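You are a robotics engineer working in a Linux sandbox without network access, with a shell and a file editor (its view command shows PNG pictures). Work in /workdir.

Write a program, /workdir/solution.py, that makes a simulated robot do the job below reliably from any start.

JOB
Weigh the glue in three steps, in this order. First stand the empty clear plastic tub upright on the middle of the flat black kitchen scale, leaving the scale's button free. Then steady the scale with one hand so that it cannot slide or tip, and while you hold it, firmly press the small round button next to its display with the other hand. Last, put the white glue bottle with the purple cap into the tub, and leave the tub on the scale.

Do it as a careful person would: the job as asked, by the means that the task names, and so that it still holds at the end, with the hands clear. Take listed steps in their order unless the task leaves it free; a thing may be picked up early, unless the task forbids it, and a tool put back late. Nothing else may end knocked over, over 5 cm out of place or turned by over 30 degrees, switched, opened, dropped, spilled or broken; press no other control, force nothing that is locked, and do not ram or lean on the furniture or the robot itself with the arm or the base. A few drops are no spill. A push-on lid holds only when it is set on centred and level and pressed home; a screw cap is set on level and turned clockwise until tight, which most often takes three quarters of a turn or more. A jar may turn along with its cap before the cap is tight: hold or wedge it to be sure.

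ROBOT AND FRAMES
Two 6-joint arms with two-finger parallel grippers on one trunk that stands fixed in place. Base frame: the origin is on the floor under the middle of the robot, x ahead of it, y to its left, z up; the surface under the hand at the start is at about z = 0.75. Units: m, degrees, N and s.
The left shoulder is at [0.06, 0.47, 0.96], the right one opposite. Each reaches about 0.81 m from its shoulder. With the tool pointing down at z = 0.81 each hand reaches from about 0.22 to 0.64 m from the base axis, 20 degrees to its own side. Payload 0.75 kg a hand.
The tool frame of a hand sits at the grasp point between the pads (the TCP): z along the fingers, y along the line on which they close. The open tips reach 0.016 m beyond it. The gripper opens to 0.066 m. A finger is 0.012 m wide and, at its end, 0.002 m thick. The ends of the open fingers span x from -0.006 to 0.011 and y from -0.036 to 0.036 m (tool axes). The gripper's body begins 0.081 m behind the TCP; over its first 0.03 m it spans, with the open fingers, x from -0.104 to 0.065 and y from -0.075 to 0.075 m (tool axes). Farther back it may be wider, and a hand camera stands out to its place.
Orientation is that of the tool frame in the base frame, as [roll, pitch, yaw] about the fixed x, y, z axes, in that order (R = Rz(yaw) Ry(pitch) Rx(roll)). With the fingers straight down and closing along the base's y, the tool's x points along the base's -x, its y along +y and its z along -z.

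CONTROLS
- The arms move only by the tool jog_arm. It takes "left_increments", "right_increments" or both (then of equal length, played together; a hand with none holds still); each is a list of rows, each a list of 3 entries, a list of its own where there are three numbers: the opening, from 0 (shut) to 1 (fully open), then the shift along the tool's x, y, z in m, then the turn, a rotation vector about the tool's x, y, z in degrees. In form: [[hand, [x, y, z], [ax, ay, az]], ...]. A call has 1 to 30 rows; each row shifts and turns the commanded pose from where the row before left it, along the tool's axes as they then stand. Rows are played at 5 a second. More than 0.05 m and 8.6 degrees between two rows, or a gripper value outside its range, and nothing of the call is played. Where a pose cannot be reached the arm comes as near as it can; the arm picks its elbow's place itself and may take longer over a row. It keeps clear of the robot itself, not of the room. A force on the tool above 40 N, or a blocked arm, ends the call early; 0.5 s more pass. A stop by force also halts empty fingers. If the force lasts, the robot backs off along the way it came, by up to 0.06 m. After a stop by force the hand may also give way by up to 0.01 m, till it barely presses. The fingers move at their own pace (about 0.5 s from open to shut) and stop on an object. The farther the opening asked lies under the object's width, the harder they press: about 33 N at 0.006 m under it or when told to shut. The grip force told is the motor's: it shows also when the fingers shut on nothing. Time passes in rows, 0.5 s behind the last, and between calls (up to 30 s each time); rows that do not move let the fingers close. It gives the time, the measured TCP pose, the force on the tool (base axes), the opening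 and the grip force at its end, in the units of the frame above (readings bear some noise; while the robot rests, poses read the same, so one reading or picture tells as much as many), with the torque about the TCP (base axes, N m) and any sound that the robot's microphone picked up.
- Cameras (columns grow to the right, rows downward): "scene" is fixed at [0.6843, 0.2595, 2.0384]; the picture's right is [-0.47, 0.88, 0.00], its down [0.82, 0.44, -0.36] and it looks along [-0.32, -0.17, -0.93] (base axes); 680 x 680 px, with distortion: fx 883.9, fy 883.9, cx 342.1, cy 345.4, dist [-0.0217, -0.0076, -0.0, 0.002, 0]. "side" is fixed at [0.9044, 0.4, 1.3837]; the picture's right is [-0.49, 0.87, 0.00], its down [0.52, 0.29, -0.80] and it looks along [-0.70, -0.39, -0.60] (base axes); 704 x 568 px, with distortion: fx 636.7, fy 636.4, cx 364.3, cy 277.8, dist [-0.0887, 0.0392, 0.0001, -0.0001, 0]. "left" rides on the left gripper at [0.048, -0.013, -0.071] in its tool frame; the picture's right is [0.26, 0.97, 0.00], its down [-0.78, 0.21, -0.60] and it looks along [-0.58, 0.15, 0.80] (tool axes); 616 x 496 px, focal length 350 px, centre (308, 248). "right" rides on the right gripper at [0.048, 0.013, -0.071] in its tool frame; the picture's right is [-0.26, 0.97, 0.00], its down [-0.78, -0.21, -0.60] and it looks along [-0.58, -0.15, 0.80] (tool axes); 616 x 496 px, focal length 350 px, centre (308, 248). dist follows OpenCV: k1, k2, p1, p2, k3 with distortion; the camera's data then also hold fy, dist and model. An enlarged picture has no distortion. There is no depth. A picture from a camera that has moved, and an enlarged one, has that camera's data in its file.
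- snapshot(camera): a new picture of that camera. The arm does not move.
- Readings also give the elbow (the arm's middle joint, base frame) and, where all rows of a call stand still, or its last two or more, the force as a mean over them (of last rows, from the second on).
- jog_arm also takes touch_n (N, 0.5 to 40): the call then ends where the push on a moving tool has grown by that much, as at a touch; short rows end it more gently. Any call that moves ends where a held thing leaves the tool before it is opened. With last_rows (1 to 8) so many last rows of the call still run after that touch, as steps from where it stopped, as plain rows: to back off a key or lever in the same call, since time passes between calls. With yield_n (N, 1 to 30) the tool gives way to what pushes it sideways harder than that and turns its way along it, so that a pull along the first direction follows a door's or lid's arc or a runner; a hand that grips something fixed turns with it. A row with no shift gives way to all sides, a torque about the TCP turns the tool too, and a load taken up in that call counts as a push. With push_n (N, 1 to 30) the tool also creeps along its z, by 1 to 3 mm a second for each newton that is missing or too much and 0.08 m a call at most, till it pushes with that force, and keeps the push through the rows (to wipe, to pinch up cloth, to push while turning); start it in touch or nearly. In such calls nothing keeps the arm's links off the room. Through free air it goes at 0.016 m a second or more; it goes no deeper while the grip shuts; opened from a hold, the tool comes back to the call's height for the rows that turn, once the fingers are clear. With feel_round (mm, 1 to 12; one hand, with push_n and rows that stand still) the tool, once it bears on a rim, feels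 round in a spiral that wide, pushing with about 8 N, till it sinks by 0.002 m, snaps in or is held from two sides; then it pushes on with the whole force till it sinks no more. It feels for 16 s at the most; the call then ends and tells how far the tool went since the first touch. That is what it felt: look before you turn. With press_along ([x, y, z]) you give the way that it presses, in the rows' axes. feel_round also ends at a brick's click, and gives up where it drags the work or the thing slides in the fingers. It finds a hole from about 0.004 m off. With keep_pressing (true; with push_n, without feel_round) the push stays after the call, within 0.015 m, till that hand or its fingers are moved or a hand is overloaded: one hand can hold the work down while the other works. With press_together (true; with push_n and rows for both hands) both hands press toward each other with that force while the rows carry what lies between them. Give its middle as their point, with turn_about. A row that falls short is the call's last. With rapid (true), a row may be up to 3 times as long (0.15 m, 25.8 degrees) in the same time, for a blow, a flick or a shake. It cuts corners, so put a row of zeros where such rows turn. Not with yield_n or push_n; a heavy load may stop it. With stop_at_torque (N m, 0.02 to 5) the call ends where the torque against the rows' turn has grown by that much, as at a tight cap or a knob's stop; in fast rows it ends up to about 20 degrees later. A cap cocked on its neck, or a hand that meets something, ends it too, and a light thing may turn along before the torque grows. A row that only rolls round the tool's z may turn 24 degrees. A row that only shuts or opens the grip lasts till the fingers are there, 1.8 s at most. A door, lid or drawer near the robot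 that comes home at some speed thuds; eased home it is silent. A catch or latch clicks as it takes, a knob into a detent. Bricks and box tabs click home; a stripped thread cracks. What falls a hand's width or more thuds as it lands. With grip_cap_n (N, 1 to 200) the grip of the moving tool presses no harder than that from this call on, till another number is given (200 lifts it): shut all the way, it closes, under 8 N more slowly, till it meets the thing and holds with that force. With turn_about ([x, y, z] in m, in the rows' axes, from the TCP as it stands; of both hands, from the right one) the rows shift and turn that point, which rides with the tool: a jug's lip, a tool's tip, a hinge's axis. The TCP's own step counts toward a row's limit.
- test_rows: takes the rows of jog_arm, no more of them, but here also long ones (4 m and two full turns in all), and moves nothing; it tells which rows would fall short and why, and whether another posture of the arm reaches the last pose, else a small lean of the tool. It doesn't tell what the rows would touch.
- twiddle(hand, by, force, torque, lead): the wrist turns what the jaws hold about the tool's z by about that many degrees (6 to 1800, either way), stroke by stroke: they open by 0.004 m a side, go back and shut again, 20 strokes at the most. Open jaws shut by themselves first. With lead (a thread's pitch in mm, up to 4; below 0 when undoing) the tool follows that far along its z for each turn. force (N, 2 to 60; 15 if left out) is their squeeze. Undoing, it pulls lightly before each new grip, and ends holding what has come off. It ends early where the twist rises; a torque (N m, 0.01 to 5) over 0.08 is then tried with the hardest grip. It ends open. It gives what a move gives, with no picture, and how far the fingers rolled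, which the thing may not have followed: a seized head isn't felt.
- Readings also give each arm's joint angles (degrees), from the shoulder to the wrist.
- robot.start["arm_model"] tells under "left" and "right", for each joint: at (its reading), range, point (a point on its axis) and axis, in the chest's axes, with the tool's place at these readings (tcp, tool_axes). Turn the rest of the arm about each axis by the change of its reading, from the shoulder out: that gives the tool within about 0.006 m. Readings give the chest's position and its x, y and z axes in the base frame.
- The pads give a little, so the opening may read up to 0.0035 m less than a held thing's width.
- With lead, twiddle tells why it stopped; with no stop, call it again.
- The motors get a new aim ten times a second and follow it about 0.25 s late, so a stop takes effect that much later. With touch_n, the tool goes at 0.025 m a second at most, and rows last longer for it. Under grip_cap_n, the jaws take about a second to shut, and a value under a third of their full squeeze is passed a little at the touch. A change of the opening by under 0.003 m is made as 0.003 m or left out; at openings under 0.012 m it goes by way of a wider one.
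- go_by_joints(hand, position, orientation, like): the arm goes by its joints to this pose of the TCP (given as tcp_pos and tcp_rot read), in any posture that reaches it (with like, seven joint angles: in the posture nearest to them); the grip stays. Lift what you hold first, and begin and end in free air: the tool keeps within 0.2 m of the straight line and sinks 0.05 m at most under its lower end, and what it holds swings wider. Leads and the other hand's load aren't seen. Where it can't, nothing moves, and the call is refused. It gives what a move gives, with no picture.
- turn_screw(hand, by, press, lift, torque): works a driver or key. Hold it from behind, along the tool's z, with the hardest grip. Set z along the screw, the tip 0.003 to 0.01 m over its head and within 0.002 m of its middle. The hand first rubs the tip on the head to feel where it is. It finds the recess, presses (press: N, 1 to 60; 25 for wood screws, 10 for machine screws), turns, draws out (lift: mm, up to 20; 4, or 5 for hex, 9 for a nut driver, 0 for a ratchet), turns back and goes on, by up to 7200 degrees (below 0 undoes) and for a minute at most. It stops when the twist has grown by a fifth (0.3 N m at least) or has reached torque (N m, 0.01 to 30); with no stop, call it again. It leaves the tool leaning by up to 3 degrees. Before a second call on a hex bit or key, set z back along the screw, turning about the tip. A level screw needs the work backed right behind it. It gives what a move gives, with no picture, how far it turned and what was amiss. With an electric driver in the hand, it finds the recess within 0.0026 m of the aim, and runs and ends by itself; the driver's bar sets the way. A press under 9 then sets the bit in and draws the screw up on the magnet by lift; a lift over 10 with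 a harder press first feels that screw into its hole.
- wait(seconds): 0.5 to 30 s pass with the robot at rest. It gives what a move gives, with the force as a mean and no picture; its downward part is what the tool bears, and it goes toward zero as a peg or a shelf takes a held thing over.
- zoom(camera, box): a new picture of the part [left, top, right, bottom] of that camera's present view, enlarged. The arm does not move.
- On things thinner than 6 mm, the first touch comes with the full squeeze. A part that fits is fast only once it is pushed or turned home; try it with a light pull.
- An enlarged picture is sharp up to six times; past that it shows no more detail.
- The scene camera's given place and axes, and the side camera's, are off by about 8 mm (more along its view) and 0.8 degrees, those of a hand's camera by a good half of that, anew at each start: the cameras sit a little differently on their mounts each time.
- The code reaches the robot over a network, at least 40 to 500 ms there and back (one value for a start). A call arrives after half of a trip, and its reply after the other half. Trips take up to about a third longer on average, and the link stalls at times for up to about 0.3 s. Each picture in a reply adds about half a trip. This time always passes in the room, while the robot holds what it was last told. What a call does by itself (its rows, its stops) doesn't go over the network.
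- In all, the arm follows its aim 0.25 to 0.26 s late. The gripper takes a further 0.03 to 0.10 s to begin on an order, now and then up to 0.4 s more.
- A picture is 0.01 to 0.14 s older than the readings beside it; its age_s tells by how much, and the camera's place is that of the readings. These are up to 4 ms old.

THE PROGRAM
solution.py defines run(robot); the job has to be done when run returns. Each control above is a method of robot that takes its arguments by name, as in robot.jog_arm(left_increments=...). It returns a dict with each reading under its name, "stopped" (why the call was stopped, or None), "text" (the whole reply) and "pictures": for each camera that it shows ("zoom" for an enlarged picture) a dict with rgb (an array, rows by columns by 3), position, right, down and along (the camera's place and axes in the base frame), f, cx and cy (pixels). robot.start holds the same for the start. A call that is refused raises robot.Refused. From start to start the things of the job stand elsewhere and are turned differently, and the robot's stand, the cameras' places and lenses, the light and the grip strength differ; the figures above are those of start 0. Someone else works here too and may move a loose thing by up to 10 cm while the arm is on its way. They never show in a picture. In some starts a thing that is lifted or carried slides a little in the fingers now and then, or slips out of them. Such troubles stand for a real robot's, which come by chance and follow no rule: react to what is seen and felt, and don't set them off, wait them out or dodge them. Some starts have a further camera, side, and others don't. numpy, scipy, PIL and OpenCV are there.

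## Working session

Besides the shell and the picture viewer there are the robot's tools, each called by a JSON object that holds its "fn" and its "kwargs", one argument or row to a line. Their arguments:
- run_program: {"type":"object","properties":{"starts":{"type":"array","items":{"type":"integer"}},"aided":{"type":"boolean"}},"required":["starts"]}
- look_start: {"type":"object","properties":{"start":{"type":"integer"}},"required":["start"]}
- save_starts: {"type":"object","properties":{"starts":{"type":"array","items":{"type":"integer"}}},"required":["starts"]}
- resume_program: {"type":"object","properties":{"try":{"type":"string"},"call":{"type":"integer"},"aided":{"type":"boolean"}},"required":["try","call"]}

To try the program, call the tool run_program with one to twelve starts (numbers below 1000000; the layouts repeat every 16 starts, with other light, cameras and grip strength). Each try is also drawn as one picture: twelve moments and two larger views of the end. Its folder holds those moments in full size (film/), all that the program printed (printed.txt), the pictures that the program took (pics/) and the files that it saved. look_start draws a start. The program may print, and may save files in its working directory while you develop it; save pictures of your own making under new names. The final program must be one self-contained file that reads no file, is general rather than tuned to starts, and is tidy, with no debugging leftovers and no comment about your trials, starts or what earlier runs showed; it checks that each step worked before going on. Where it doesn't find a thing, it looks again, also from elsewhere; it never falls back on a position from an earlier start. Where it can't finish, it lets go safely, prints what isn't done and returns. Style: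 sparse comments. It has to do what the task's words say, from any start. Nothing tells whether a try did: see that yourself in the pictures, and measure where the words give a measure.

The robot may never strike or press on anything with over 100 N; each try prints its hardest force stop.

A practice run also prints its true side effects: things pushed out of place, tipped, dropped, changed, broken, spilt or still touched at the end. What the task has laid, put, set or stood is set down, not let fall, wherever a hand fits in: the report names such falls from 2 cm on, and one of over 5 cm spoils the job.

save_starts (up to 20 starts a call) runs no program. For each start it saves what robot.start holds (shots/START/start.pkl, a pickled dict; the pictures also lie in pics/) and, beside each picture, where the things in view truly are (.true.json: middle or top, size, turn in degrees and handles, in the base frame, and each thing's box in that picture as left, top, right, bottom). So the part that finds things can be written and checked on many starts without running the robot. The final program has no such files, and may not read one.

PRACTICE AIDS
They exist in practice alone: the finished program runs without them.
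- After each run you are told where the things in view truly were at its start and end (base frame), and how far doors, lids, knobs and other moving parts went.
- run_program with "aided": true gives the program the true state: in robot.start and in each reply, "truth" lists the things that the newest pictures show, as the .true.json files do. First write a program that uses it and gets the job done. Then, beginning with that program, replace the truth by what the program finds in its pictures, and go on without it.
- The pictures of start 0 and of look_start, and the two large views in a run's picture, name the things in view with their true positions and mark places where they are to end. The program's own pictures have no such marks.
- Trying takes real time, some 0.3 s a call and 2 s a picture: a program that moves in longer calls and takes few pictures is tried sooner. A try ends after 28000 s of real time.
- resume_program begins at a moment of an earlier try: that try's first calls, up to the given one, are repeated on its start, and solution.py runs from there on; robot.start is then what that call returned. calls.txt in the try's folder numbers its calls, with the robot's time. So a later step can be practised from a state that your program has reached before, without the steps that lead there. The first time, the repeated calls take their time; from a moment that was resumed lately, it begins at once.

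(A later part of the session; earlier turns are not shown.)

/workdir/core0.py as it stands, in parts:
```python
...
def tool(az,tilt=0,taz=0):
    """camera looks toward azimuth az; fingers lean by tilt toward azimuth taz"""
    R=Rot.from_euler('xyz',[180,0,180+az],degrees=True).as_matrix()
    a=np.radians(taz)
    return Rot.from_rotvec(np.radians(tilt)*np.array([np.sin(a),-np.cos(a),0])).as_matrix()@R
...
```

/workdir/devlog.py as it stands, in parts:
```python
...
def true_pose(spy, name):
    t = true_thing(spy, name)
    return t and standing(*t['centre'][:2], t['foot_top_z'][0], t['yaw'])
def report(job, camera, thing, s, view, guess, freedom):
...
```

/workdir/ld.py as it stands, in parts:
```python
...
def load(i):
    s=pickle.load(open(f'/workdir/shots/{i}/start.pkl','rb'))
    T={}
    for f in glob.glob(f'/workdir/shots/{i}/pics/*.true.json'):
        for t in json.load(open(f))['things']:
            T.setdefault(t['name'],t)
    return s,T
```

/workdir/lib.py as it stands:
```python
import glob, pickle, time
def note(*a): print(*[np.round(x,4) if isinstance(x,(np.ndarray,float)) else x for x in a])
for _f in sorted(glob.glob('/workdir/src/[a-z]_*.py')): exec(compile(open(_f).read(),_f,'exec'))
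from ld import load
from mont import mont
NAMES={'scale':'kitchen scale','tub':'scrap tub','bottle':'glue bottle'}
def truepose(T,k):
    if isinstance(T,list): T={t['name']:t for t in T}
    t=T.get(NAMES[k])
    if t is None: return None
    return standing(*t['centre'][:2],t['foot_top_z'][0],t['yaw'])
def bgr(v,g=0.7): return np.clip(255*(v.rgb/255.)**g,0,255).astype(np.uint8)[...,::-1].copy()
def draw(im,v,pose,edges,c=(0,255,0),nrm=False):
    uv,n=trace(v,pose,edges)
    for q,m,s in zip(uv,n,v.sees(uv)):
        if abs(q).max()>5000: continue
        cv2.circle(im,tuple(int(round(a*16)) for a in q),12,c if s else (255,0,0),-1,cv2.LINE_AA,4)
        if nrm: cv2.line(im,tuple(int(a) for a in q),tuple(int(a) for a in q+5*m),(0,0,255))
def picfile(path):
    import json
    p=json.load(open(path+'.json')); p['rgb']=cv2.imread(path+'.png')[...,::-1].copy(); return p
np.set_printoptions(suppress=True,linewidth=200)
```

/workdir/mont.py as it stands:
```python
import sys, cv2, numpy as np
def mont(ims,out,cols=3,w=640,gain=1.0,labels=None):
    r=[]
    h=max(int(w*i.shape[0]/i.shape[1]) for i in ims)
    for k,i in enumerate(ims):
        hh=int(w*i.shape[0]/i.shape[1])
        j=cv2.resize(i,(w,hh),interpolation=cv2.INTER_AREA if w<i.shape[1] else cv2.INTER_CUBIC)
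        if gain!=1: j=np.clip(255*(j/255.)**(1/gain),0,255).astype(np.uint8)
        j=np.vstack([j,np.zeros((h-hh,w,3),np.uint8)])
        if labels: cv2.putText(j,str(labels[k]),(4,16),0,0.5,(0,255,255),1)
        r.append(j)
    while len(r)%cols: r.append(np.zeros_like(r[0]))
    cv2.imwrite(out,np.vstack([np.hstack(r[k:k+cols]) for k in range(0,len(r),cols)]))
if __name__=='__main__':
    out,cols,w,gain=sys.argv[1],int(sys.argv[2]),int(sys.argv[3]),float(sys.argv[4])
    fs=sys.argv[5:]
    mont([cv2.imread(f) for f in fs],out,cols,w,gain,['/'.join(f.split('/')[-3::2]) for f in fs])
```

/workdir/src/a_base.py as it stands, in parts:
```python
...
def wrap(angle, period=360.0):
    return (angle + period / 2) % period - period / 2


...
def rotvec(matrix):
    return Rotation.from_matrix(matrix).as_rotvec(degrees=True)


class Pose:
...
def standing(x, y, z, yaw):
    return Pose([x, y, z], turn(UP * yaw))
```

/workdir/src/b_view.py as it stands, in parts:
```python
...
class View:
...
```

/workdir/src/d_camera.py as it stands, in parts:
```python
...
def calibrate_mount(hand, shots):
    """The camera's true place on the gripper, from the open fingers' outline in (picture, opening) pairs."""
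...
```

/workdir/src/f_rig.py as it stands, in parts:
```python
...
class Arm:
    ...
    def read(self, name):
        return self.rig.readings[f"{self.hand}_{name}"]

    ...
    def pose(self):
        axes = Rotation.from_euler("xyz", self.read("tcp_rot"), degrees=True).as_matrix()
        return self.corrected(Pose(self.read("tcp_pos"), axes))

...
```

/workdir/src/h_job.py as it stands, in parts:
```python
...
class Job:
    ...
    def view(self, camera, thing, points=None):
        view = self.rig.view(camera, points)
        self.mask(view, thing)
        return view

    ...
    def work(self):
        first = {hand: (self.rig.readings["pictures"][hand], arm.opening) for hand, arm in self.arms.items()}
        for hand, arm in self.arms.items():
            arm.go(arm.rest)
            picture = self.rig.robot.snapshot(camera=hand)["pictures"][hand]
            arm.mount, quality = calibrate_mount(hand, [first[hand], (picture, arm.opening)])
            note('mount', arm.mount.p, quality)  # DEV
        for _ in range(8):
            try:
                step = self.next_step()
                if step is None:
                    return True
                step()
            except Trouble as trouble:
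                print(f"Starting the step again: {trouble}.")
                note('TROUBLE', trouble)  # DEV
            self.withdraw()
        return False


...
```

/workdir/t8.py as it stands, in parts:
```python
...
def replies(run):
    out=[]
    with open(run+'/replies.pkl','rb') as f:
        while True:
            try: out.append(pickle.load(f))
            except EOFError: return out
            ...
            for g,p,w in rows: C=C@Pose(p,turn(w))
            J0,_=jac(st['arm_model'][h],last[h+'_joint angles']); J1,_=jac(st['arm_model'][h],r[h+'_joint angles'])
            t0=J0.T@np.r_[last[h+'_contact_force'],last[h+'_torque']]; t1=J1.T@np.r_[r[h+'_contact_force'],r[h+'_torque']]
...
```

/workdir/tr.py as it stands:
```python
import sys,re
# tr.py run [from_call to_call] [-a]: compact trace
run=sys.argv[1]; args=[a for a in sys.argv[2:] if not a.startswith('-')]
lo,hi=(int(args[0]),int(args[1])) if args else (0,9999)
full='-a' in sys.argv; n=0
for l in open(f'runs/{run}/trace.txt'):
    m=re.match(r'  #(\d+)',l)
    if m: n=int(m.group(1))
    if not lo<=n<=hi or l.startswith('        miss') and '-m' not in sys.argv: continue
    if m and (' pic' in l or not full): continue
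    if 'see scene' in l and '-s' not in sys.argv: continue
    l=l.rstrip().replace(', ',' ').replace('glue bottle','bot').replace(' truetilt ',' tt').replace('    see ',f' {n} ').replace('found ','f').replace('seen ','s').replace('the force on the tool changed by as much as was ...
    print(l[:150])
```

```bash
cd /workdir; echo 2; python tr.py 011_start2 0 30 -s | head -14;  echo 6; python tr.py 011_start6 0 30 -s | head -12; echo 8; python tr.py 011_start8 22 36 -a | head -24; echo 9; python tr.py 011_start9 22 60 -a | head -40; echo 11;  python tr.py 011_start11 22 34 -a -s | head -40
```

```text
2
mount [.0419 -.02 -.0664] .9506
mount [.0435 .0097 -.0676] .9656
 6 scene scale [.35 .007 .74] yaw -72 lean .0 f0.87 s1.00 err [-4 3 -19] yaw 0 tt0
 7 scene tub [.343 .337 .773] yaw 33 lean .0 f0.96 s1.00 err [-4 4 -12] yaw -0 tt0
 8 scene bot [.488 -.23 .837] yaw 66 lean .0 f0.78 s1.00 err [-10 10 0] yaw 1 tt0
 11 left scale [.351 -.014 .757] yaw -73 lean 3.3 f0.71 s0.72 err [-3 -18 -2] yaw -1 tt0
 12 right scale [.34 .041 .757] yaw -69 lean 3.2 f0.32 s0.89 err [-14 37 -2] yaw 3 tt0
TROUBLE the right hand does not see the scale
 18 scene scale [.35 .007 .74] yaw -72 lean .0 f0.86 s1.00 err [-4 3 -19] yaw 0 tt0
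 19 scene tub [.343 .337 .773] yaw 33 lean .0 f0.96 s1.00 err [-4 4 -12] yaw -0 tt0
 20 scene bot [.488 -.23 .837] yaw 66 lean .0 f0.79 s1.00 err [-10 10 0] yaw 1 tt0
 23 left scale [.351 -.009 .761] yaw -72 lean 3.2 f0.76 s0.71 err [-3 -13 2] yaw -0 tt0
 24 right scale [.354 .02 .775] yaw -74 lean 5.2 f0.95 s0.86 err [0 16 16] yaw -2 tt0
 29 scene scale [.35 .007 .739] yaw -72 lean .0 f0.91 s1.00 err [-4 3 -20] yaw 0 tt0
6
mount [.0533 -.0092 -.0746] .9633
mount [.0421 .0128 -.0677] .922
 6 scene scale [.381 .034 .756] yaw -89 lean .0 f0.48 s1.00 err [-13 18 -3] yaw 0 tt0
 7 scene tub [.366 .354 .771] yaw 110 lean .0 f0.97 s1.00 err [-12 11 -14] yaw 0 tt0
 8 scene bot [.453 -.13 .829] yaw 6 lean .0 f0.63 s1.00 err [-15 16 -8] yaw -22 tt0
 10 side scale [.373 .014 .763] yaw -88 lean .0 f0.89 s1.00 err [-21 -2 4] yaw 1 tt0
 13 left scale [.397 .018 .761] yaw -88 lean 1.6 f0.92 s0.87 err [3 2 2] yaw 1 tt0
 14 right scale [.39 .004 .752] yaw -88 lean 2.9 f0.88 s0.90 err [-4 -12 -7] yaw 1 tt0
 19 scene scale [.382 .025 .734] yaw -89 lean .0 f0.75 s1.00 err [-12 9 -25] yaw 0 tt0
 20 side scale [.374 .015 .763] yaw -88 lean .0 f0.91 s1.00 err [-20 -1 4] yaw 1 tt0
TROUBLE the scale was moved
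 22 scene scale [.381 .034 .756] yaw -89 lean .0 f0.48 s1.00 err [-13 18 -3] yaw 0 tt0
8
tub on scale [-.2765 -.1299 .0116] -95.0927
plan 3.1033 left [.0 .06 .056] [-29.1 19.9 7.1] [-114.0 19.9 7.1]
  #23  r15 t 33.0 [.3655 -.2435 .9632] F[-12.1 -6.6 -1.9] o0.0659
  #24  l2 t 34.2 [.3006 .604 1.0751] F[-5.2 -4.4 -2.9] o0.053
  #25  l11 t 37.2 [.3512 .2073 .9057] F[-8.1 9.9 .3] o0.053
  #26  l1 t 38.0 [.354 .1999 .9092] F[.6 -.2 -8.7] o0.053
 27 left tub [.422 .248 .784] yaw 153 lean 1.1 f0.91 s0.55 err [4 -2 -1] yaw -0 tt0
  #28  l3 t 39.4 [.3743 .1932 .8561] F[.8 -3.2 6.0] o0.053
 29 left tub [.419 .25 .782] yaw 152 lean 1.7 f0.74 s0.46 err [1 0 -3] yaw -1 tt0
  #30  l1 t 40.5 [.3755 .1932 .8513] F[1.4 -2.9 6.9] o0.053
  #31  l4 touch_n=10 t 42.7 [.3804 .1969 .818] F[.8 .6 -5.1] o0.053 STOP in row 4 (left hand): touched pose now lies on the
  #32  l2 touch_n=10 t 44.1 [.3842 .192 .8188] F[5.8 -5.5 -3.7] o0.053 STOP in row 2 (left hand): touched pose now lies on the
TROUBLE something is in the way at the tub
  #33  r14 t 47.7 [.3001 -.5985 1.0711] F[-10.5 6.4 -9.8] o0.0659
  #34  l3 t 48.8 [.362 .1941 .8817] F[10.4 -10.4 -5.4] o0.053
  #35  l12 t 52.1 [.2969 .5982 1.0787] F[-9.3 -6.1 -8.9] o0.053
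  #36  l2 t 53.2 [.2972 .5998 1.0793] F[-8.5 -6.3 -8.9] o0.0659
9
tub on scale [-.2834 -.1341 .0083] 107.9147
plan .3651 left [-.0 -.06 .056] [-1.9 9.9 7.0] [-109.8 9.9 7.0]
  #23  r18 t 41.7 [.3728 -.2802 .9939] F[-13.6 -4.4 -5.2] o0.066
  #24  l2 t 43.1 [.2991 .604 1.0788] F[-3.6 -2.9 -3.3] o0.0531
  #25  l11 t 46.4 [.299 .2097 .8963] F[-6.9 10.2 .6] o0.0531
 26 left tub [.328 .278 .795] yaw -1 lean 1.2 f0.98 s0.57 err [4 1 10] yaw 2 tt0
  #27  l3 t 48.2 [.3197 .211 .8498] F[.6 -3.0 6.5] o0.0531
  #28  l1 t 49.3 [.3209 .2124 .8489] F[8.8 -13.3 -5.3] o0.0531
  #29  l1 t 50.3 [.3206 .2114 .8563] F[9.7 -11.5 -5.7] o0.0531
 30 left tub [.325 .277 .793] yaw -2 lean 1.3 f0.95 s0.44 err [1 0 8] yaw 1 tt0
  #31  l1 t 51.8 [.321 .2136 .8519] F[1.3 -2.7 6.8] o0.0531
  #32  l4 touch_n=10 t 54.5 [.326 .2192 .8043] F[.0 -1.1 6.3] o0.0531
 33 left tub [.317 .276 .794] yaw -2 lean 1.3 f0.84 s0.41 err [-7 -1 9] yaw 1 tt0
  #34  l1 t 56.1 [.319 .2155 .8056] F[8.8 -10.6 -6.2] o0.0531
  #35  l2 t 57.5 [.3189 .2154 .8069] F[5.0 -6.8 -.9] o0.003
  #36  l2 t 58.7 [.3189 .2156 .8352] F[-.9 .9 -11.2] o0.003
 37 left tub [.317 .276 .823] yaw -2 lean 1.5 f0.00 s0.00 err [-6 0 11] yaw -0 tt2
  #38  l20 t 64.0 [.3118 -.0202 .8303] F[-11.0 19.9 -.4] o0.003
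  #39  l1 t 65.0 [.3112 -.0225 .832] F[-2.0 1.6 -7.5] o0.003
 40 right scale [.349 -.046 .757] yaw -113 lean .2 f0.38 s0.25 err [3 -9 -2] yaw -2 tt0
TROUBLE the scale is not where it was
  #41  r18 t 70.2 [.2948 -.5996 1.0718] F[-8.5 6.3 -9.2] o0.066
  #42  l1 t 71.2 [.3124 -.023 .8305] F[.5 -1.3 4.4] o0.003
  #43  l8 touch_n=6 t 72.9 [.3142 -.0268 .8222] F[-.5 .7 -2.9] o0.0033 STOP in row 3 (left hand): touched pose now lies on the
  #44  l7 touch_n=6 t 74.3 [.3147 -.0269 .8225] F[3.1 -8.1 .5] o0.003 STOP in row 2 (left hand): touched pose now lies on the
  #45  l2 t 76.0 [.3131 -.0254 .822] F[-4.6 10.1 -.8] o0.0525
  #46  l3 t 77.4 [.3141 -.0164 .8915] F[6.4 -13.8 -4.2] o0.0525
  #47  l18 t 82.2 [.3014 .6027 1.065] F[-9.3 -5.7 -8.5] o0.0525
  #48  l2 t 83.6 [.3018 .604 1.0653] F[-7.6 -4.6 -7.5] o0.066
tub on scale [.0098 .0231 .0214] .1808
press plan 3.6521
  #53  l2 t 89.2 [.3021 .6042 1.066] F[-3.0 -1.5 -2.0] o0.0
  #54  l15 t 93.3 [.3174 .0943 .8197] F[-9.3 10.0 3.5] o0.0
  #55  l1 t 94.3 [.3133 .0861 .8226] F[-1.8 1.9 -8.6] o0.0
 56 left scale [.336 -.035 .76] yaw -111 lean .5 f0.85 s0.70 err [-10 2 1] yaw 0 tt0
  #57  l3 t 96.3 [.2943 .0538 .7994] F[-6.3 7.1 6.0] o0.0
  #58  l1 t 97.4 [.2935 .0533 .7981] F[9.3 -10.0 -5.6] o0.0
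  #59  l1 t 98.4 [.293 .0556 .7965] F[10.2 -12.8 -8.5] o0.0
 60 left scale [.335 -.036 .76] yaw -111 lean .8 f0.89 s0.60 err [-11 1 1] yaw -0 tt0
11
 22 scene bot [.39 -.244 .845] yaw 165 lean .0 f0.88 s1.00 err [3 3 8] yaw 0 tt0
tub on scale [-.2819 -.044 .0042] 158.3393
plan .0 left [-.0 -.06 .056] [57.9 .0 7.0] [-100.5 .0 7.0]
  #23  r16 t 34.6 [.338 -.0928 .9315] F[-12.0 -11.3 -2.3] o0.066
  #24  l2 t 35.8 [.3014 .6042 1.079] F[-3.9 -2.2 -2.5] o0.053
  #25  l9 t 38.4 [.4189 .3201 .8986] F[-14.4 7.3 -.9] o0.053
 26 left tub [.365 .359 .789] yaw 58 lean .7 f0.98 s0.60 err [3 1 4] yaw -0 tt0
  #27  l3 t 39.7 [.4203 .3219 .8498] F[3.8 -2.6 6.4] o0.053
 28 left tub [.385 .357 .788] yaw 57 lean .2 f0.28 s0.53 err [52 87 3] yaw -1 tt0
TROUBLE the tub is not where it was
  #29  r3 t 41.2 [.3389 -.1193 .9794] F[-1.0 .2 -10.1] o0.066
  #30  r16 t 45.2 [.2996 -.6 1.0727] F[-9.6 7.0 -10.0] o0.066
  #31  l4 t 46.6 [.4266 .319 .9026] F[-2.2 .5 -9.5] o0.053
  #32  l9 t 49.1 [.2973 .5995 1.073] F[-6.5 -3.2 -9.4] o0.053
  #33  l2 t 50.3 [.2965 .6005 1.0751] F[-8.2 -5.5 -10.4] o0.066
```

```bash
cd /workdir; python mont.py m0.png 3 520 1 runs/011_start2/fit_012_right_ale.jpg runs/011_start6/fit_006_scene_ale.jpg runs/011_start9/fit_040_right_ale.jpg runs/011_start5/fit_068_left_ale.jpg runs/011_start3/fit_108_left_tub.jpg runs/011_start2/fit_011_left_ale.jpg
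```

```text
(no output)
```

View /workdir/m0.png

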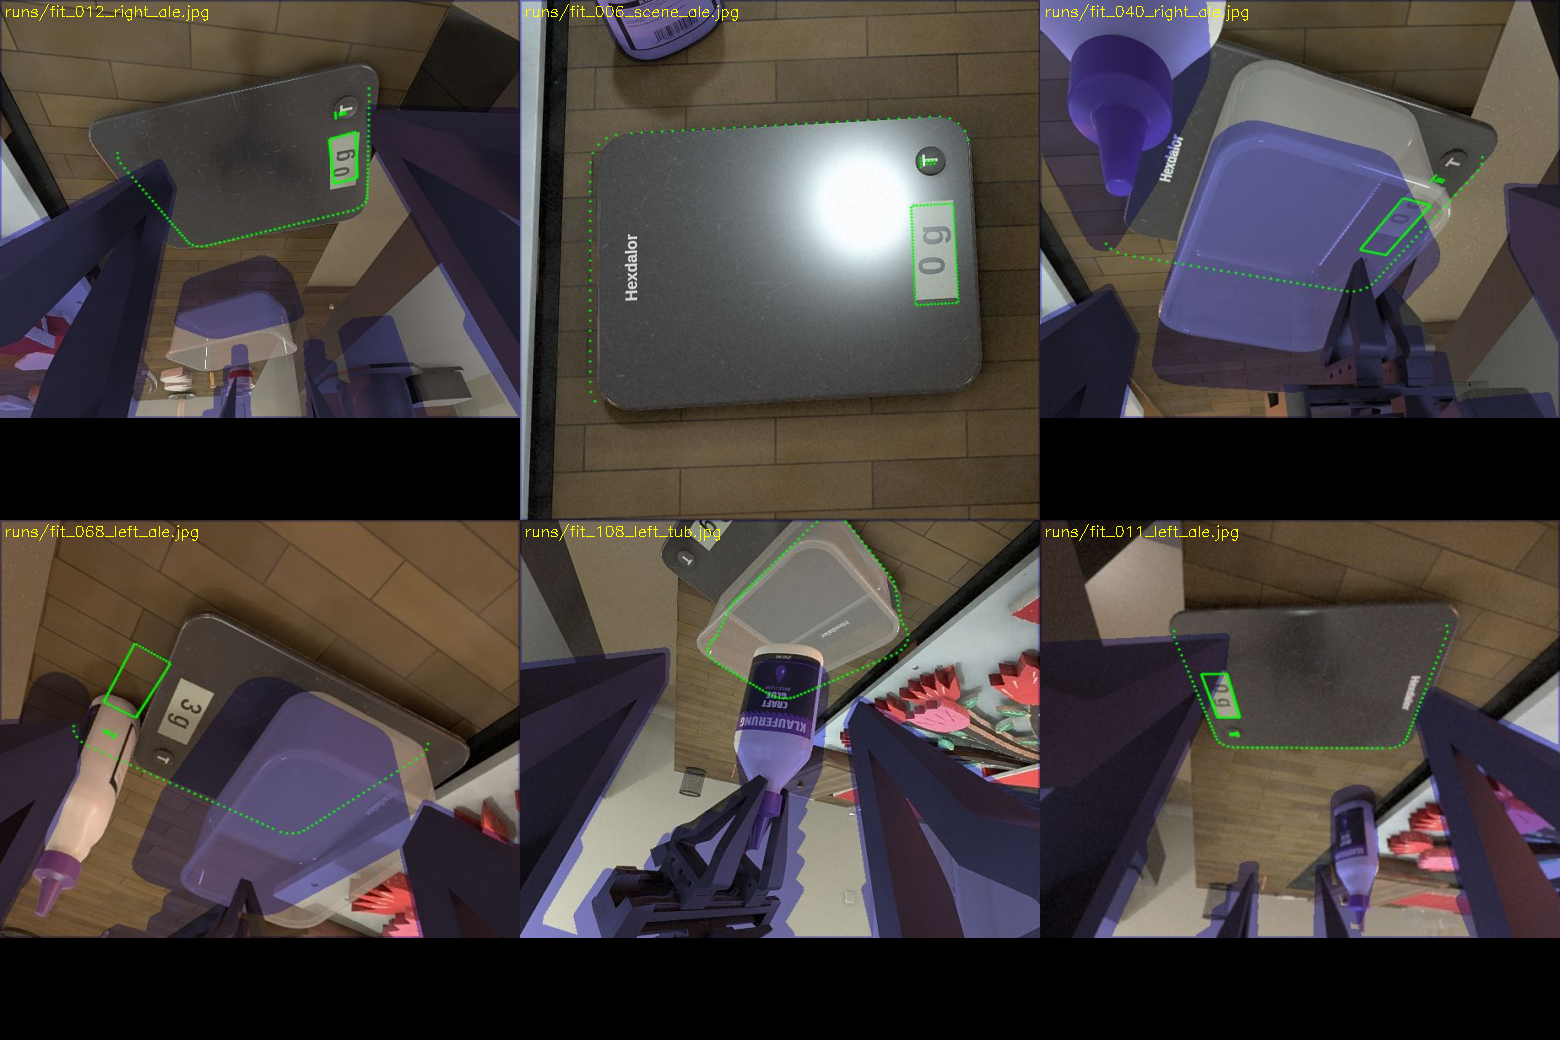

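```bash
cd /workdir; ls runs/011_start0/pics | head -12; cat > vl.py <<'E'
# loader of recorded views
exec(open('t8.py').read().split("if __name__")[0])
import os
TH={t.name:t for t in THINGS}; KEY={'scale':'scale','tub':'tub','glue bottle':'bottle'}
def stream(path):
    with open(path,'rb') as f:
        while True:
            try: yield pickle.load(f)
            except (EOFError,pickle.UnpicklingError): return
def pics_of(run):
    return [f[:-4] for f in sorted(glob.glob(run+'/pics/*.png')) if not os.path.basename(f).startswith('000')]
def mkview(run,d,files):
    v=View(picfile(files[d['pic']-1])); m=d['view']
    v.pose=Pose(*m['pose']); v.pivot=m['pivot']; v.play=m['play']; v.clear=cv2.imdecode(m['clear'],0).astype(np.float32)
    return v
E
python - <<'E'
exec(open('/workdir/vl.py').read())
R=replies('runs/011_start0'); st=R[0][2]
print({k:np.round(v,3).tolist() for k,v in st['arm_model']['left'].items()})
print(R[9][0],R[9][2].keys()); print(R[11][0],R[11][2].keys(),R[11][2]['pictures'])
print(pics_of('runs/011_start0')[:8])
E
```

```text
000_left.json
000_left.png
000_right.json
000_right.png
000_scene.json
000_scene.png
000_side.json
000_side.png
002_left.json
002_left.png
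005_right.json
005_right.pngTraceback (most recent call last):
  File "<stdin>", line 3, in <module>
    return _wrapfunc(a, 'round', decimals=decimals, out=out)
    return _wrapit(obj, method, *args, **kwds)
    result = getattr(arr, method)(*args, **kwds)
numpy._core._exceptions._UFuncOutputCastingError: Cannot cast ufunc 'multiply' output from dtype('float64') to dtype('bool') with casting rule 'same_kind'
```

```bash
cd /workdir; python - <<'E'
s=open('vl.py').read()
s=s.replace("v=View(picfile(files[d['pic']-1]))","v=View(picfile(glob.glob(f\"{run}/pics/{d['n']:03d}_*.png\")[0][:-4]))").replace("def mkview(run,d,files)","def mkview(run,d)")
open('vl.py','w').write(s)
exec(s)
R=replies('runs/011_start0'); st=R[0][2]
print(st['arm_model']['left'])
for k in (11,12,13): print(R[k][0],list(R[k][2].keys())[:30])
E
ls runs/011_start0/pics | grep png | tr '\n' ' '
```

```text
{'at': [59.6, 8.05, 0.0, 77.55, -0.06, 95.2, 59.56], 'range': [[-175.0, 175.0], [-104.0, 70.0], [0.0, 0.0], [2.0, 178.0], [-175.0, 175.0], [-105.0, 126.0], [-175.0, 175.0]], 'point': [[0.06, 0.47, -0.048], [0.06, 0.47, 0.0], [0.06, 0.47, 0.0], [0.1111, 0.3829, 0.2887], [0.212, 0.2109, 0.304], [0.2624, 0.1249, 0.3117], [0.2618, 0.1262, 0.2069]], 'axis': [[0.0, 0.0, -1.0], [0.8625, 0.506, 0.0], [0.0, 0.0, 0.0], [0.8625, 0.506, 0.0], [-0.5045, 0.86, -0.0766], [0.8625, 0.506, 0.0011], [0.0062, -0.0127, 0.9999]], 'slides': [False, False, False, False, False, False, False], 'tcp': [0.2613, 0.1274, 0.112], 'tool_axes': [[-1.0, -0.0001, 0.0054], [0.0, 0.9999, 0.0127], [-0.0054, 0.0127, -0.9999]]}
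snapshot ['stopped', 'text', 'taken', 'truth', 'pictures']
zoom ['stopped', 'text', '1.63 times; it has an f, cx and cy of its own', 'truth', 'pictures']
jog_arm ['stopped', 'text', 'clock', 'left_tcp_pos', 'left_tcp_rot', 'left_contact_force', 'left_torque', 'left_opening', 'left_grip_force', 'left_joint angles', 'left_elbow', 'right_tcp_pos', 'right_tcp_rot', 'right_contact_force', 'right_torque', 'right_opening', 'right_grip_force', 'right_joint angles', 'right_elbow', "right joints allow a turn about the tool's z of", 'chest position', 'chest axes', 'truth', 'pictures']
000_left.png 000_right.png 000_scene.png 000_side.png 002_left.png 005_right.png 006_scene.png 007_zoom.png 008_zoom.png 009_zoom.png 013_left.png 014_zoom.png 019_zoom.png 021_zoom.png 022_scene.png 023_zoom.png 024_zoom.png 025_zoom.png 032_left.png 035_left.png 039_left.png 044_left.png 047_zoom.png 050_zoom.png 052_zoom.png 067_scene.png 068_zoom.png 069_zoom.png 070_zoom.png 076_left.png 078_left.png 083_zoom.png 090_right.png 092_right.png 097_zoom.png 108_scene.png 109_zoom.png 110_zoom.png 111_zoom.png 116_zoom.png 118_zoom.png 121_right.png 126_right.png 131_left.png 133_left.png 135_zoom.png 145_scene.png 146_zoom.png 147_zoom.png 148_zoom.png 
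```

```bash
cd /workdir; python - <<'E'
s=open('vl.py').read()
s=s.replace("""glob.glob(f"{run}/pics/{d['n']:03d}_*.png")[0][:-4]""","pics_of(run)[d['pic']-1]")
open('vl.py','w').write(s)
E
cat > k1.py <<'E'
exec(open('vl.py').read())
# true tool pose from every hand view of a resting thing, refitted from the truth
out=[]
for run in sorted(glob.glob('runs/01[01]_start*')):
    R=replies(run); st=R[0][2]; seen=set()
    mounts={}
    for d in stream(run+'/views.pkl'):
        h=d['camera']
        if h not in SIDE or d['thing']=='glue bottle' or d['got'][2]<0.8 or d['got'][3]<0.35: continue
        T={t['name']:t for t in d['truth']}; t=T.get(NAMES[KEY[d['thing']]])
        if not t or t['tilt'] or min(abs(t['foot_top_z'][0]-z) for z in (.75,.768))>0.0015: continue
        last=[r for n,k,r in R[:d['n']+1] if 'left_tcp_pos' in r][-1]
        key=(h,d['thing'],tuple(last[h+'_joint angles']))
        if key in seen: continue
        seen.add(key)
        v=mkview(run,d); v.play=5.0; got=Pose(*d['got'][:2]); th=TH[d['thing']]
        s=th.fit(v,got,slack=0.004,tip=5,rise=0.01,spin=5)
        if s.found<0.8: continue
        true=truepose(T,KEY[d['thing']])
        if abs(wrap(true.yaw-s.pose.yaw))>90: true=true@standing(0,0,0,180)
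        cam=true@s.pose.inv()@v.pose
        # mount: view.pose = corrected tool @ mount ; tool.p = pivot
        read=rp(last,h)
        out.append(dict(run=run,h=h,n=d['n'],thing=d['thing'],cam=(cam.p,cam.R),read=(read.p,read.R),q=last[h+'_joint angles'],model=st['arm_model'][h],view=d['view'],F=last[h+'_contact_force'],M=last[h+'_torque'],true=(true.p,true.R),found=s.found,seen=s.seen))
    print(run,len(out))
pickle.dump(out,open('k1.pkl','wb'))
E
python k1.py | tail -1; grep -h mount runs/011_start5/trace.txt
```

```text
runs/011_start9 238
mount [0.0447, -0.0144, -0.0708] 0.9352
mount [0.0424, 0.0127, -0.0633] 0.9648
```

```bash
cd /workdir; cat > k2.py <<'E'
exec(open('vl.py').read())
D=pickle.load(open('k1.pkl','rb')); M={}
for d in D:
    k=(d['run'],d['h'])
    if k not in M:
        f=[p for p in pics_of(d['run']) if p.endswith(d['h'])][0]
        M[k]=calibrate_mount(d['h'],[(picfile(f"{d['run']}/pics/000_{d['h']}"),0.066),(picfile(f),0.066)])[0]
    t=Pose(*d['cam'])@M[k].inv(); d['tool']=(t.p,t.R); d['mount']=(M[k].p,M[k].R)
pickle.dump(D,open('k2.pkl','wb'))
E
python k2.py; cat > k3.py <<'E'
exec(open('vl.py').read())
D=pickle.load(open('k2.pkl','rb'))
G={}
for d in D: G.setdefault((d['run'],d['h']),[]).append(d)
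def prep(d):
    t,r=Pose(*d['tool']),Pose(*d['read'])
    J,end=jac(d['model'],d['q'])
    e=np.r_[t.p-r.p,np.radians(rotvec(t.R@r.R.T))]
    # express at the seen thing: position error of thing + rotation
    c=Pose(*d['true']).p-r.p
    S=np.eye(6); S[:3,3:]=-np.array([[0,-c[2],c[1]],[c[2],0,-c[0]],[-c[1],c[0],0]])
    return e,J,S,r
if __name__=='__main__':
  for k in [('runs/011_start5','left'),('runs/011_start5','right'),('runs/011_start2','right'),('runs/011_start2','left')]:
    print(k)
    for d in G[k]:
        e,J,S,r=prep(d)
        print(d['n'],d['thing'][:3],np.round(np.delete(d['q'],2)).astype(int),'dp',np.round(e[:3]*1000).astype(int),'dr',np.round(np.degrees(e[3:]),1),'tool',np.round(np.degrees(r.R.T@e[3:]),1),'dq',np.round(np.degrees(np.linalg.solve(J,e)),1))
E
python k3.py
```

```text
('runs/011_start5', 'left')
11 sca [ 36  10 116  35  40 -74] dp [ 9  4 13] dr [-5.7  2.1  8.3] tool [-1.7 -5.5 -8.6] dq [-2.7 -2.1  2.2  8.  -2.   0. ]
26 tub [ 67  14 105 -18  65  50] dp [-10   4  -2] dr [-4.5  5.7  6.5] tool [ 5.5  5.  -6.4] dq [-2.4 -1.6  1.4  7.9 -1.6  0.6]
30 tub [ 64  19 107 -24  54  54] dp [-9  7 -1] dr [-5.1  5.1  7.2] tool [ 4.9  4.4 -7.8] dq [-2.5 -2.2  2.1  7.8 -2.1  0.8]
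85 sca [63 46 69  7 39 50] dp [10  4 11] dr [-5.2  5.4  6.6] tool [ 4.3  1.2 -8.9] dq [-2.5 -2.1  3.   7.8 -3.1  0.6]
88 sca [64 56 54  6 44 51] dp [10  5 11] dr [-5.2  6.2  6.3] tool [ 4.6  2.  -8.9] dq [-2.6 -2.6  3.9  8.2 -3.3  0.6]
('runs/011_start5', 'right')
12 sca [ 77  19 103 -34  44  71] dp [-5  5  1] dr [ 1.8 -0.3 -1.1] tool [-0.7 -1.1  1.7] dq [ 0.9  0.   0.2 -1.5 -0.8  3.6]
95 sca [ 16  18 117  34  54 -28] dp [-3  0 -2] dr [-1.1 -1.  -1.6] tool [ 1.4 -1.2  1.3] dq [ 0.8 -1.   1.7 -0.3 -2.6  1.8]
('runs/011_start2', 'right')
24 sca [ 42  22  90  18  64 -76] dp [ 0 -2 -2] dr [-5.4 -1.9  2.2] tool [-0.7  5.7 -2. ] dq [ 2.   1.3 -2.7 -6.3  2.9  3.1]
51 sca [ 20   9  97  36  76 -96] dp [-6 -3 -7] dr [-5.2 -0.4  1.8] tool [-1.9  5.1 -0.7] dq [ 2.   0.  -0.5 -5.3  0.6  2.5]
83 sca [ 43  18 125  78  31  98] dp [-14   5  -6] dr [-2.3 -0.8  4. ] tool [ 0.3 -3.1 -3.5] dq [ 2.2  0.4 -0.6 -5.  -0.5  2.5]
86 sca [ 45  26 119  80  30  97] dp [-11   4  -6] dr [-2.4  0.4  5.2] tool [ 1.6 -4.2 -3.6] dq [ 1.1  1.1 -2.1 -8.9  1.7  5.4]
('runs/011_start2', 'left')
38 tub [ 38  13 105 -10  67  74] dp [ 4 -1  1] dr [ 2.  -2.   0.1] tool [-0.7 -2.7 -0.4] dq [ 1.2  0.5 -0.6 -2.9  0.2  2.7]
40 tub [ 37  17 111 -11  57  75] dp [6 1 0] dr [ 1.6 -0.8 -0.1] tool [-0.9 -1.5 -0. ] dq [ 0.2  0.9 -1.1 -2.   0.7  1.3]
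73 sca [  70   29   92   -8   54 -106] dp [ 1 -3 -2] dr [ 0.8 -2.2 -0.5] tool [0.8 2.2 0.7] dq [ 0.9  0.8 -0.7 -2.9  0.1  2. ]
75 sca [  69   31   95   -8   49 -106] dp [ 1 -2 -3] dr [ 0.6 -1.5 -0.7] tool [0.5 1.5 0.8] dq [ 0.7  0.7 -0.4 -2.2 -0.2  1.3]
118 tub [ 32  -6 109  31  65 -66] dp [-1 -1 -4] dr [ 3.  -0.5  0.4] tool [-0.8  3.  -0.2] dq [ 1.8  0.5 -0.7 -3.7 -0.2  3.5]
122 tub [ 32  -6 109  31  65 -66] dp [-1 -2 -4] dr [ 3.1 -0.5  0.3] tool [-0.8  3.1 -0.2] dq [ 1.9  0.6 -1.  -3.9 -0.   3.6]
```

```bash
cd /workdir; cat > k4.py <<'E'
exec(open('k3.py').read().split("if __name__")[0])
W=np.diag(np.r_[[1/0.002]*3,[1/np.radians(0.6)]*3])
Q=[];res=[];res0=[];res1=[]
for k,ds in G.items():
    if len(ds)<4 or '010' in k[0] and not k[0].endswith('4'): continue
    P=[prep(d) for d in ds]
    A=np.vstack([W@S@J for e,J,S,r in P]); b=np.concatenate([W@S@e for e,J,S,r in P])
    dq=np.linalg.lstsq(np.vstack([A,np.eye(6)/np.radians(5)]),np.r_[b,np.zeros(6)],rcond=None)[0]
    rr=np.array([S@(e-J@dq) for e,J,S,r in P]); res+=list(rr); Q.append(np.degrees(dq))
    res0+=[S@e for e,J,S,r in P]; res1+=[e[:3] for e,J,S,r in P]
    print(k[0][5:],k[1][0],len(ds),np.round(np.degrees(dq),1),'rms mm',np.round(rr[:,:3].std(0)*1000,1),'deg',np.round(np.degrees(rr[:,3:].std(0)),1))
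res=np.array(res);res0=np.array(res0);Q=np.array(Q)
f=lambda r:np.round(np.sqrt((r**2).mean(0))*np.r_[[1000]*3,[57.3]*3],1)
print('raw',f(res0),'model',f(res), 'tcp',np.round(np.sqrt((np.array(res1)**2).mean(0))*1000,1))
print('mean',Q.mean(0).round(2),'sd',Q.std(0).round(2)); print(np.corrcoef(Q.T).round(2))
print(np.round(np.linalg.eigh(Q.T@Q/len(Q))[0]**.5,2)); print(np.round(np.linalg.eigh(Q.T@Q/len(Q))[1].T,2))
E
python k4.py
```

```text
010_start4 l 7 [-0.1  1.1 -1.8 -0.3  3.   1.8] rms mm [0.8 1.1 1.8] deg [0.8 0.7 0.3]
010_start4 r 4 [ 0.5  0.5 -0.3 -1.1  0.3 -0.1] rms mm [0.4 1.  1.7] deg [0.2 0.5 0.1]
011_start0 l 4 [-0.6 -0.6  0.7  2.2 -0.8 -2.8] rms mm [0.7 1.4 1.3] deg [0.6 0.3 0. ]
011_start0 r 5 [-0.2 -0.2 -0.   0.4  0.7 -2.5] rms mm [0.8 1.2 0.7] deg [0.1 0.2 0.1]
011_start10 l 6 [-0.8  0.8 -1.1  0.7  2.6 -0.6] rms mm [1.5 1.3 1.9] deg [0.5 0.3 0.4]
011_start10 r 5 [-0.5 -0.3  0.4  1.   0.4 -1.2] rms mm [0.9 2.3 1.5] deg [0.4 0.5 0.1]
011_start11 l 9 [-1.2 -0.4  0.2  2.8  0.6 -1.7] rms mm [1.1 1.1 1.1] deg [0.7 0.7 0.5]
011_start11 r 4 [ 0.7 -0.1 -0.5 -1.4  0.8  0.2] rms mm [0.5 0.6 0.4] deg [0.2 0.2 0.1]
011_start2 r 4 [ 1.4  0.8 -0.7 -4.9  0.9  1.6] rms mm [0.6 0.8 1.1] deg [0.4 0.5 0.4]
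011_start2 l 6 [ 0.9  0.8 -0.6 -2.8  0.1  2.1] rms mm [0.2 0.8 0.9] deg [0.3 0.4 0.2]
011_start5 l 5 [-2.5 -1.8  1.8  7.8 -1.9  0.8] rms mm [0.3 1.7 1.2] deg [0.1 0.2 0.2]
011_start6 l 8 [ 1.  -0.3  0.8 -0.9 -1.5 -0.5] rms mm [0.1 0.3 0.2] deg [0.  0.1 0. ]
011_start6 r 8 [ 0.7 -1.1  1.2  1.6 -2.5 -1. ] rms mm [0.5 0.3 0.4] deg [0.1 0.1 0.1]
011_start7 l 7 [-0.6  0.5 -1.   0.1  2.5 -2.5] rms mm [1.4 0.6 1. ] deg [0.2 0.5 0.2]
011_start7 r 5 [-0.2  0.5 -0.8 -1.3  2.1  4.2] rms mm [0.4 0.7 0.5] deg [0.1 0.3 0.1]
011_start8 l 7 [-0.   0.5 -0.7 -0.7  1.5 -2.3] rms mm [0.7 0.8 0.5] deg [0.2 0.2 0.1]
011_start8 r 4 [-1.2 -0.1 -0.2  2.4  1.9 -1. ] rms mm [0.6 0.9 0.4] deg [0.4 0.2 0.2]
011_start9 l 8 [-1.1 -1.   1.   3.8 -1.1 -1.3] rms mm [2.  1.5 0.9] deg [0.3 0.3 0.1]
raw [7.7 7.6 8.  2.1 1.9 2.3] model [1.  1.1 1.1 0.5 0.5 0.2] tcp [4.  3.6 3.9]
mean [-0.22 -0.02 -0.1   0.52  0.53 -0.37] sd [0.95 0.75 0.91 2.7  1.55 1.83]
[[ 1.    0.5  -0.34 -0.89 -0.01  0.26]
 [ 0.5   1.   -0.95 -0.79  0.81  0.33]
 [-0.34 -0.95  1.    0.67 -0.91 -0.29]
 [-0.89 -0.79  0.67  1.   -0.4  -0.34]
 [-0.01  0.81 -0.91 -0.4   1.    0.17]
 [ 0.26  0.33 -0.29 -0.34  0.17  1.  ]]
[0.11 0.22 0.26 1.65 1.77 3.18]
[[ 0.3   0.58  0.71  0.12  0.23  0.01]
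 [ 0.71 -0.58  0.03  0.17  0.34  0.03]
 [-0.49 -0.5   0.58 -0.33  0.27  0.01]
 [ 0.25 -0.06  0.14 -0.36 -0.39 -0.79]
 [-0.19  0.18 -0.3   0.08  0.74 -0.53]
 [-0.25 -0.2   0.21  0.84 -0.23 -0.3 ]]
```

```bash
cd /workdir
grep -h '^bear ' runs/011_*/trace.txt | tr '\n' ' '; echo; python - <<'E'
exec(open('/workdir/vl.py').read())
S=set()
for i in range(40):
    st=pickle.load(open(f'shots/{i}/start.pkl','rb'))
    S.add((tuple(st['chest position']),tuple(np.round(st['arm_model']['left']['point'][1],3)),tuple(np.round(st['arm_model']['right']['point'][1],3))))
print(S)
ims=[]
for run in sorted(glob.glob('runs/011_start*')):
    R=replies(run); k=0; P=pics_of(run)
    for n,kw,r in R[1:]:
        if n in('zoom','snapshot'):
            k+=1
            if kw.get('box')==[160,130,460,370]: last=cv2.imread(P[k-1]+'.png')
    if not run.endswith('6'): ims.append(last)
mont(ims,'m0.png',5,300,1.5)
E
```

```text
bear left [0.0011, -0.0031, 0.0001] bear right [-0.0002, -0.0004, -0.0026] bear left [0.0008, -0.0028, 0.0004] bear right [0.0031, 0.0035, -0.0009] bear left [0.0006, -0.0011, 0.0003] bear right [0.004, 0.0036, -0.002] bear left [-0.0007, 0.0002, 0.0007] bear right [0.0003, 0.0024, -0.0011] bear left [0.0006, -0.0041, 0.0018] bear right [-0.0005, -0.0001, -0.0025] bear left [0.0015, -0.0028, 0.0005] bear right [-0.0003, 0.0013, -0.0011] bear left [0.0007, -0.0021, -0.0001] bear right [0.0006, 0.0041, -0.0036] bear left [-0.0007, -0.0013, 0.0012] bear right [0.0035, 0.0049, -0.002] bear left [0.0015, -0.0027, 0.0027] bear right [0.0012, 0.0022, -0.0024] 
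{((0.0001, -0.0, 0.9601), (np.float64(0.06), np.float64(0.47), np.float64(0.0)), (np.float64(0.06), np.float64(-0.47), np.float64(0.0))), ((-0.0001, -0.0001, 0.9601), (np.float64(0.06), np.float64(0.47), np.float64(0.0)), (np.float64(0.06), np.float64(-0.47), np.float64(0.0))), ((-0.0003, -0.0001, 0.96), (np.float64(0.06), np.float64(0.47), np.float64(0.0)), (np.float64(0.06), np.float64(-0.47), np.float64(0.0))), ((0.0001, 0.0, 0.96), (np.float64(0.06), np.float64(0.47), np.float64(0.0)), (np.float64(0.06), np.float64(-0.47), np.float64(0.0))), ((0.0001, 0.0, 0.9599), (np.float64(0.06), np.float64(0.47), np.float64(0.0)), (np.float64(0.06), np.float64(-0.47), np.float64(0.0))), ((-0.0, 0.0001, 0.9601), (np.float64(0.06), np.float64(0.47), np.float64(0.0)), (np.float64(0.06), np.float64(-0.47), np.float64(0.0))), ((0.0001, -0.0001, 0.96), (np.float64(0.06), np.float64(0.47), np.float64(0.0)), (np.float64(0.06), np.float64(-0.47), np.float64(0.0))), ((-0.0001, 0.0002, 0.96), (np.float64(0.06), np.float64(0.47), np.float64(0.0)), (np.float64(0.06), np.float64(-0.47), np.float64(0.0))), ((0.0003, -0.0001, 0.9601), (np.float64(0.06), np.float64(0.47), np.float64(0.0)), (np.float64(0.06), np.float64(-0.47), np.float64(0.0))), ((0.0, -0.0001, 0.9601), (np.float64(0.06), np.float64(0.47), np.float64(0.0)), (np.float64(0.06), np.float64(-0.47), np.float64(0.0))), ((0.0, -0.0001, 0.96), (np.float64(0.06), np.float64(0.47), np.float64(0.0)), (np.float64(0.06), np.float64(-0.47), np.float64(0.0))), ((0.0002, 0.0001, 0.96), (np.float64(0.06), np.float64(0.47), np.float64(0.0)), (np.float64(0.06), np.float64(-0.47), np.float64(0.0))), ((-0.0001, 0.0001, 0.96), (np.float64(0.06), np.float64(0.47), np.float64(0.0)), (np.float64(0.06), np.float64(-0.47), np.float64(0.0))), ((-0.0002, -0.0001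, 0.96), (np.float64(0.06), np.float64(0.47), np.float64(0.0)), (np.float64(0.06), np.float64(-0.47), np.float64(0.0))), ((0.0, -0.0001, 0.9598), (np.float64(0.06), np.float64(0.47), np.float64(0.0)), (np.float64(0.06), np.float64(-0.47), np.float64(0.0))), ((0.0001, 0.0001, 0.9601), (np.float64(0.06), np.float64(0.47), np.float64(0.0)), (np.float64(0.06), np.float64(-0.47), np.float64(0.0))), ((0.0, -0.0, 0.9599), (np.float64(0.06), np.float64(0.47), np.float64(0.0)), (np.float64(0.06), np.float64(-0.47), np.float64(0.0))), ((-0.0, 0.0, 0.9602), (np.float64(0.06), np.float64(0.47), np.float64(0.0)), (np.float64(0.06), np.float64(-0.47), np.float64(0.0))), ((-0.0001, 0.0, 0.96), (np.float64(0.06), np.float64(0.47), np.float64(0.0)), (np.float64(0.06), np.float64(-0.47), np.float64(0.0))), ((-0.0, -0.0, 0.96), (np.float64(0.06), np.float64(0.47), np.float64(0.0)), (np.float64(0.06), np.float64(-0.47), np.float64(0.0))), ((-0.0, -0.0, 0.9603), (np.float64(0.06), np.float64(0.47), np.float64(0.0)), (np.float64(0.06), np.float64(-0.47), np.float64(0.0))), ((-0.0004, 0.0, 0.9599), (np.float64(0.06), np.float64(0.47), np.float64(0.0)), (np.float64(0.06), np.float64(-0.47), np.float64(0.0))), ((0.0001, 0.0003, 0.96), (np.float64(0.06), np.float64(0.47), np.float64(0.0)), (np.float64(0.06), np.float64(-0.47), np.float64(0.0))), ((0.0001, 0.0001, 0.9599), (np.float64(0.06), np.float64(0.47), np.float64(0.0)), (np.float64(0.06), np.float64(-0.47), np.float64(0.0))), ((0.0, 0.0001, 0.96), (np.float64(0.06), np.float64(0.47), np.float64(0.0)), (np.float64(0.06), np.float64(-0.47), np.float64(0.0))), ((0.0001, 0.0001, 0.96), (np.float64(0.06), np.float64(0.47), np.float64(0.0)), (np.float64(0.06), np.float64(-0.47), np.float64(0.0))), ((-0.0001, 0.0, 0.9598), (np.float64(0.06), np.float64(0.47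), np.float64(0.0)), (np.float64(0.06), np.float64(-0.47), np.float64(0.0))), ((-0.0001, -0.0001, 0.9598), (np.float64(0.06), np.float64(0.47), np.float64(0.0)), (np.float64(0.06), np.float64(-0.47), np.float64(0.0))), ((-0.0002, -0.0, 0.9601), (np.float64(0.06), np.float64(0.47), np.float64(0.0)), (np.float64(0.06), np.float64(-0.47), np.float64(0.0))), ((0.0001, -0.0001, 0.9599), (np.float64(0.06), np.float64(0.47), np.float64(0.0)), (np.float64(0.06), np.float64(-0.47), np.float64(0.0)))}
```

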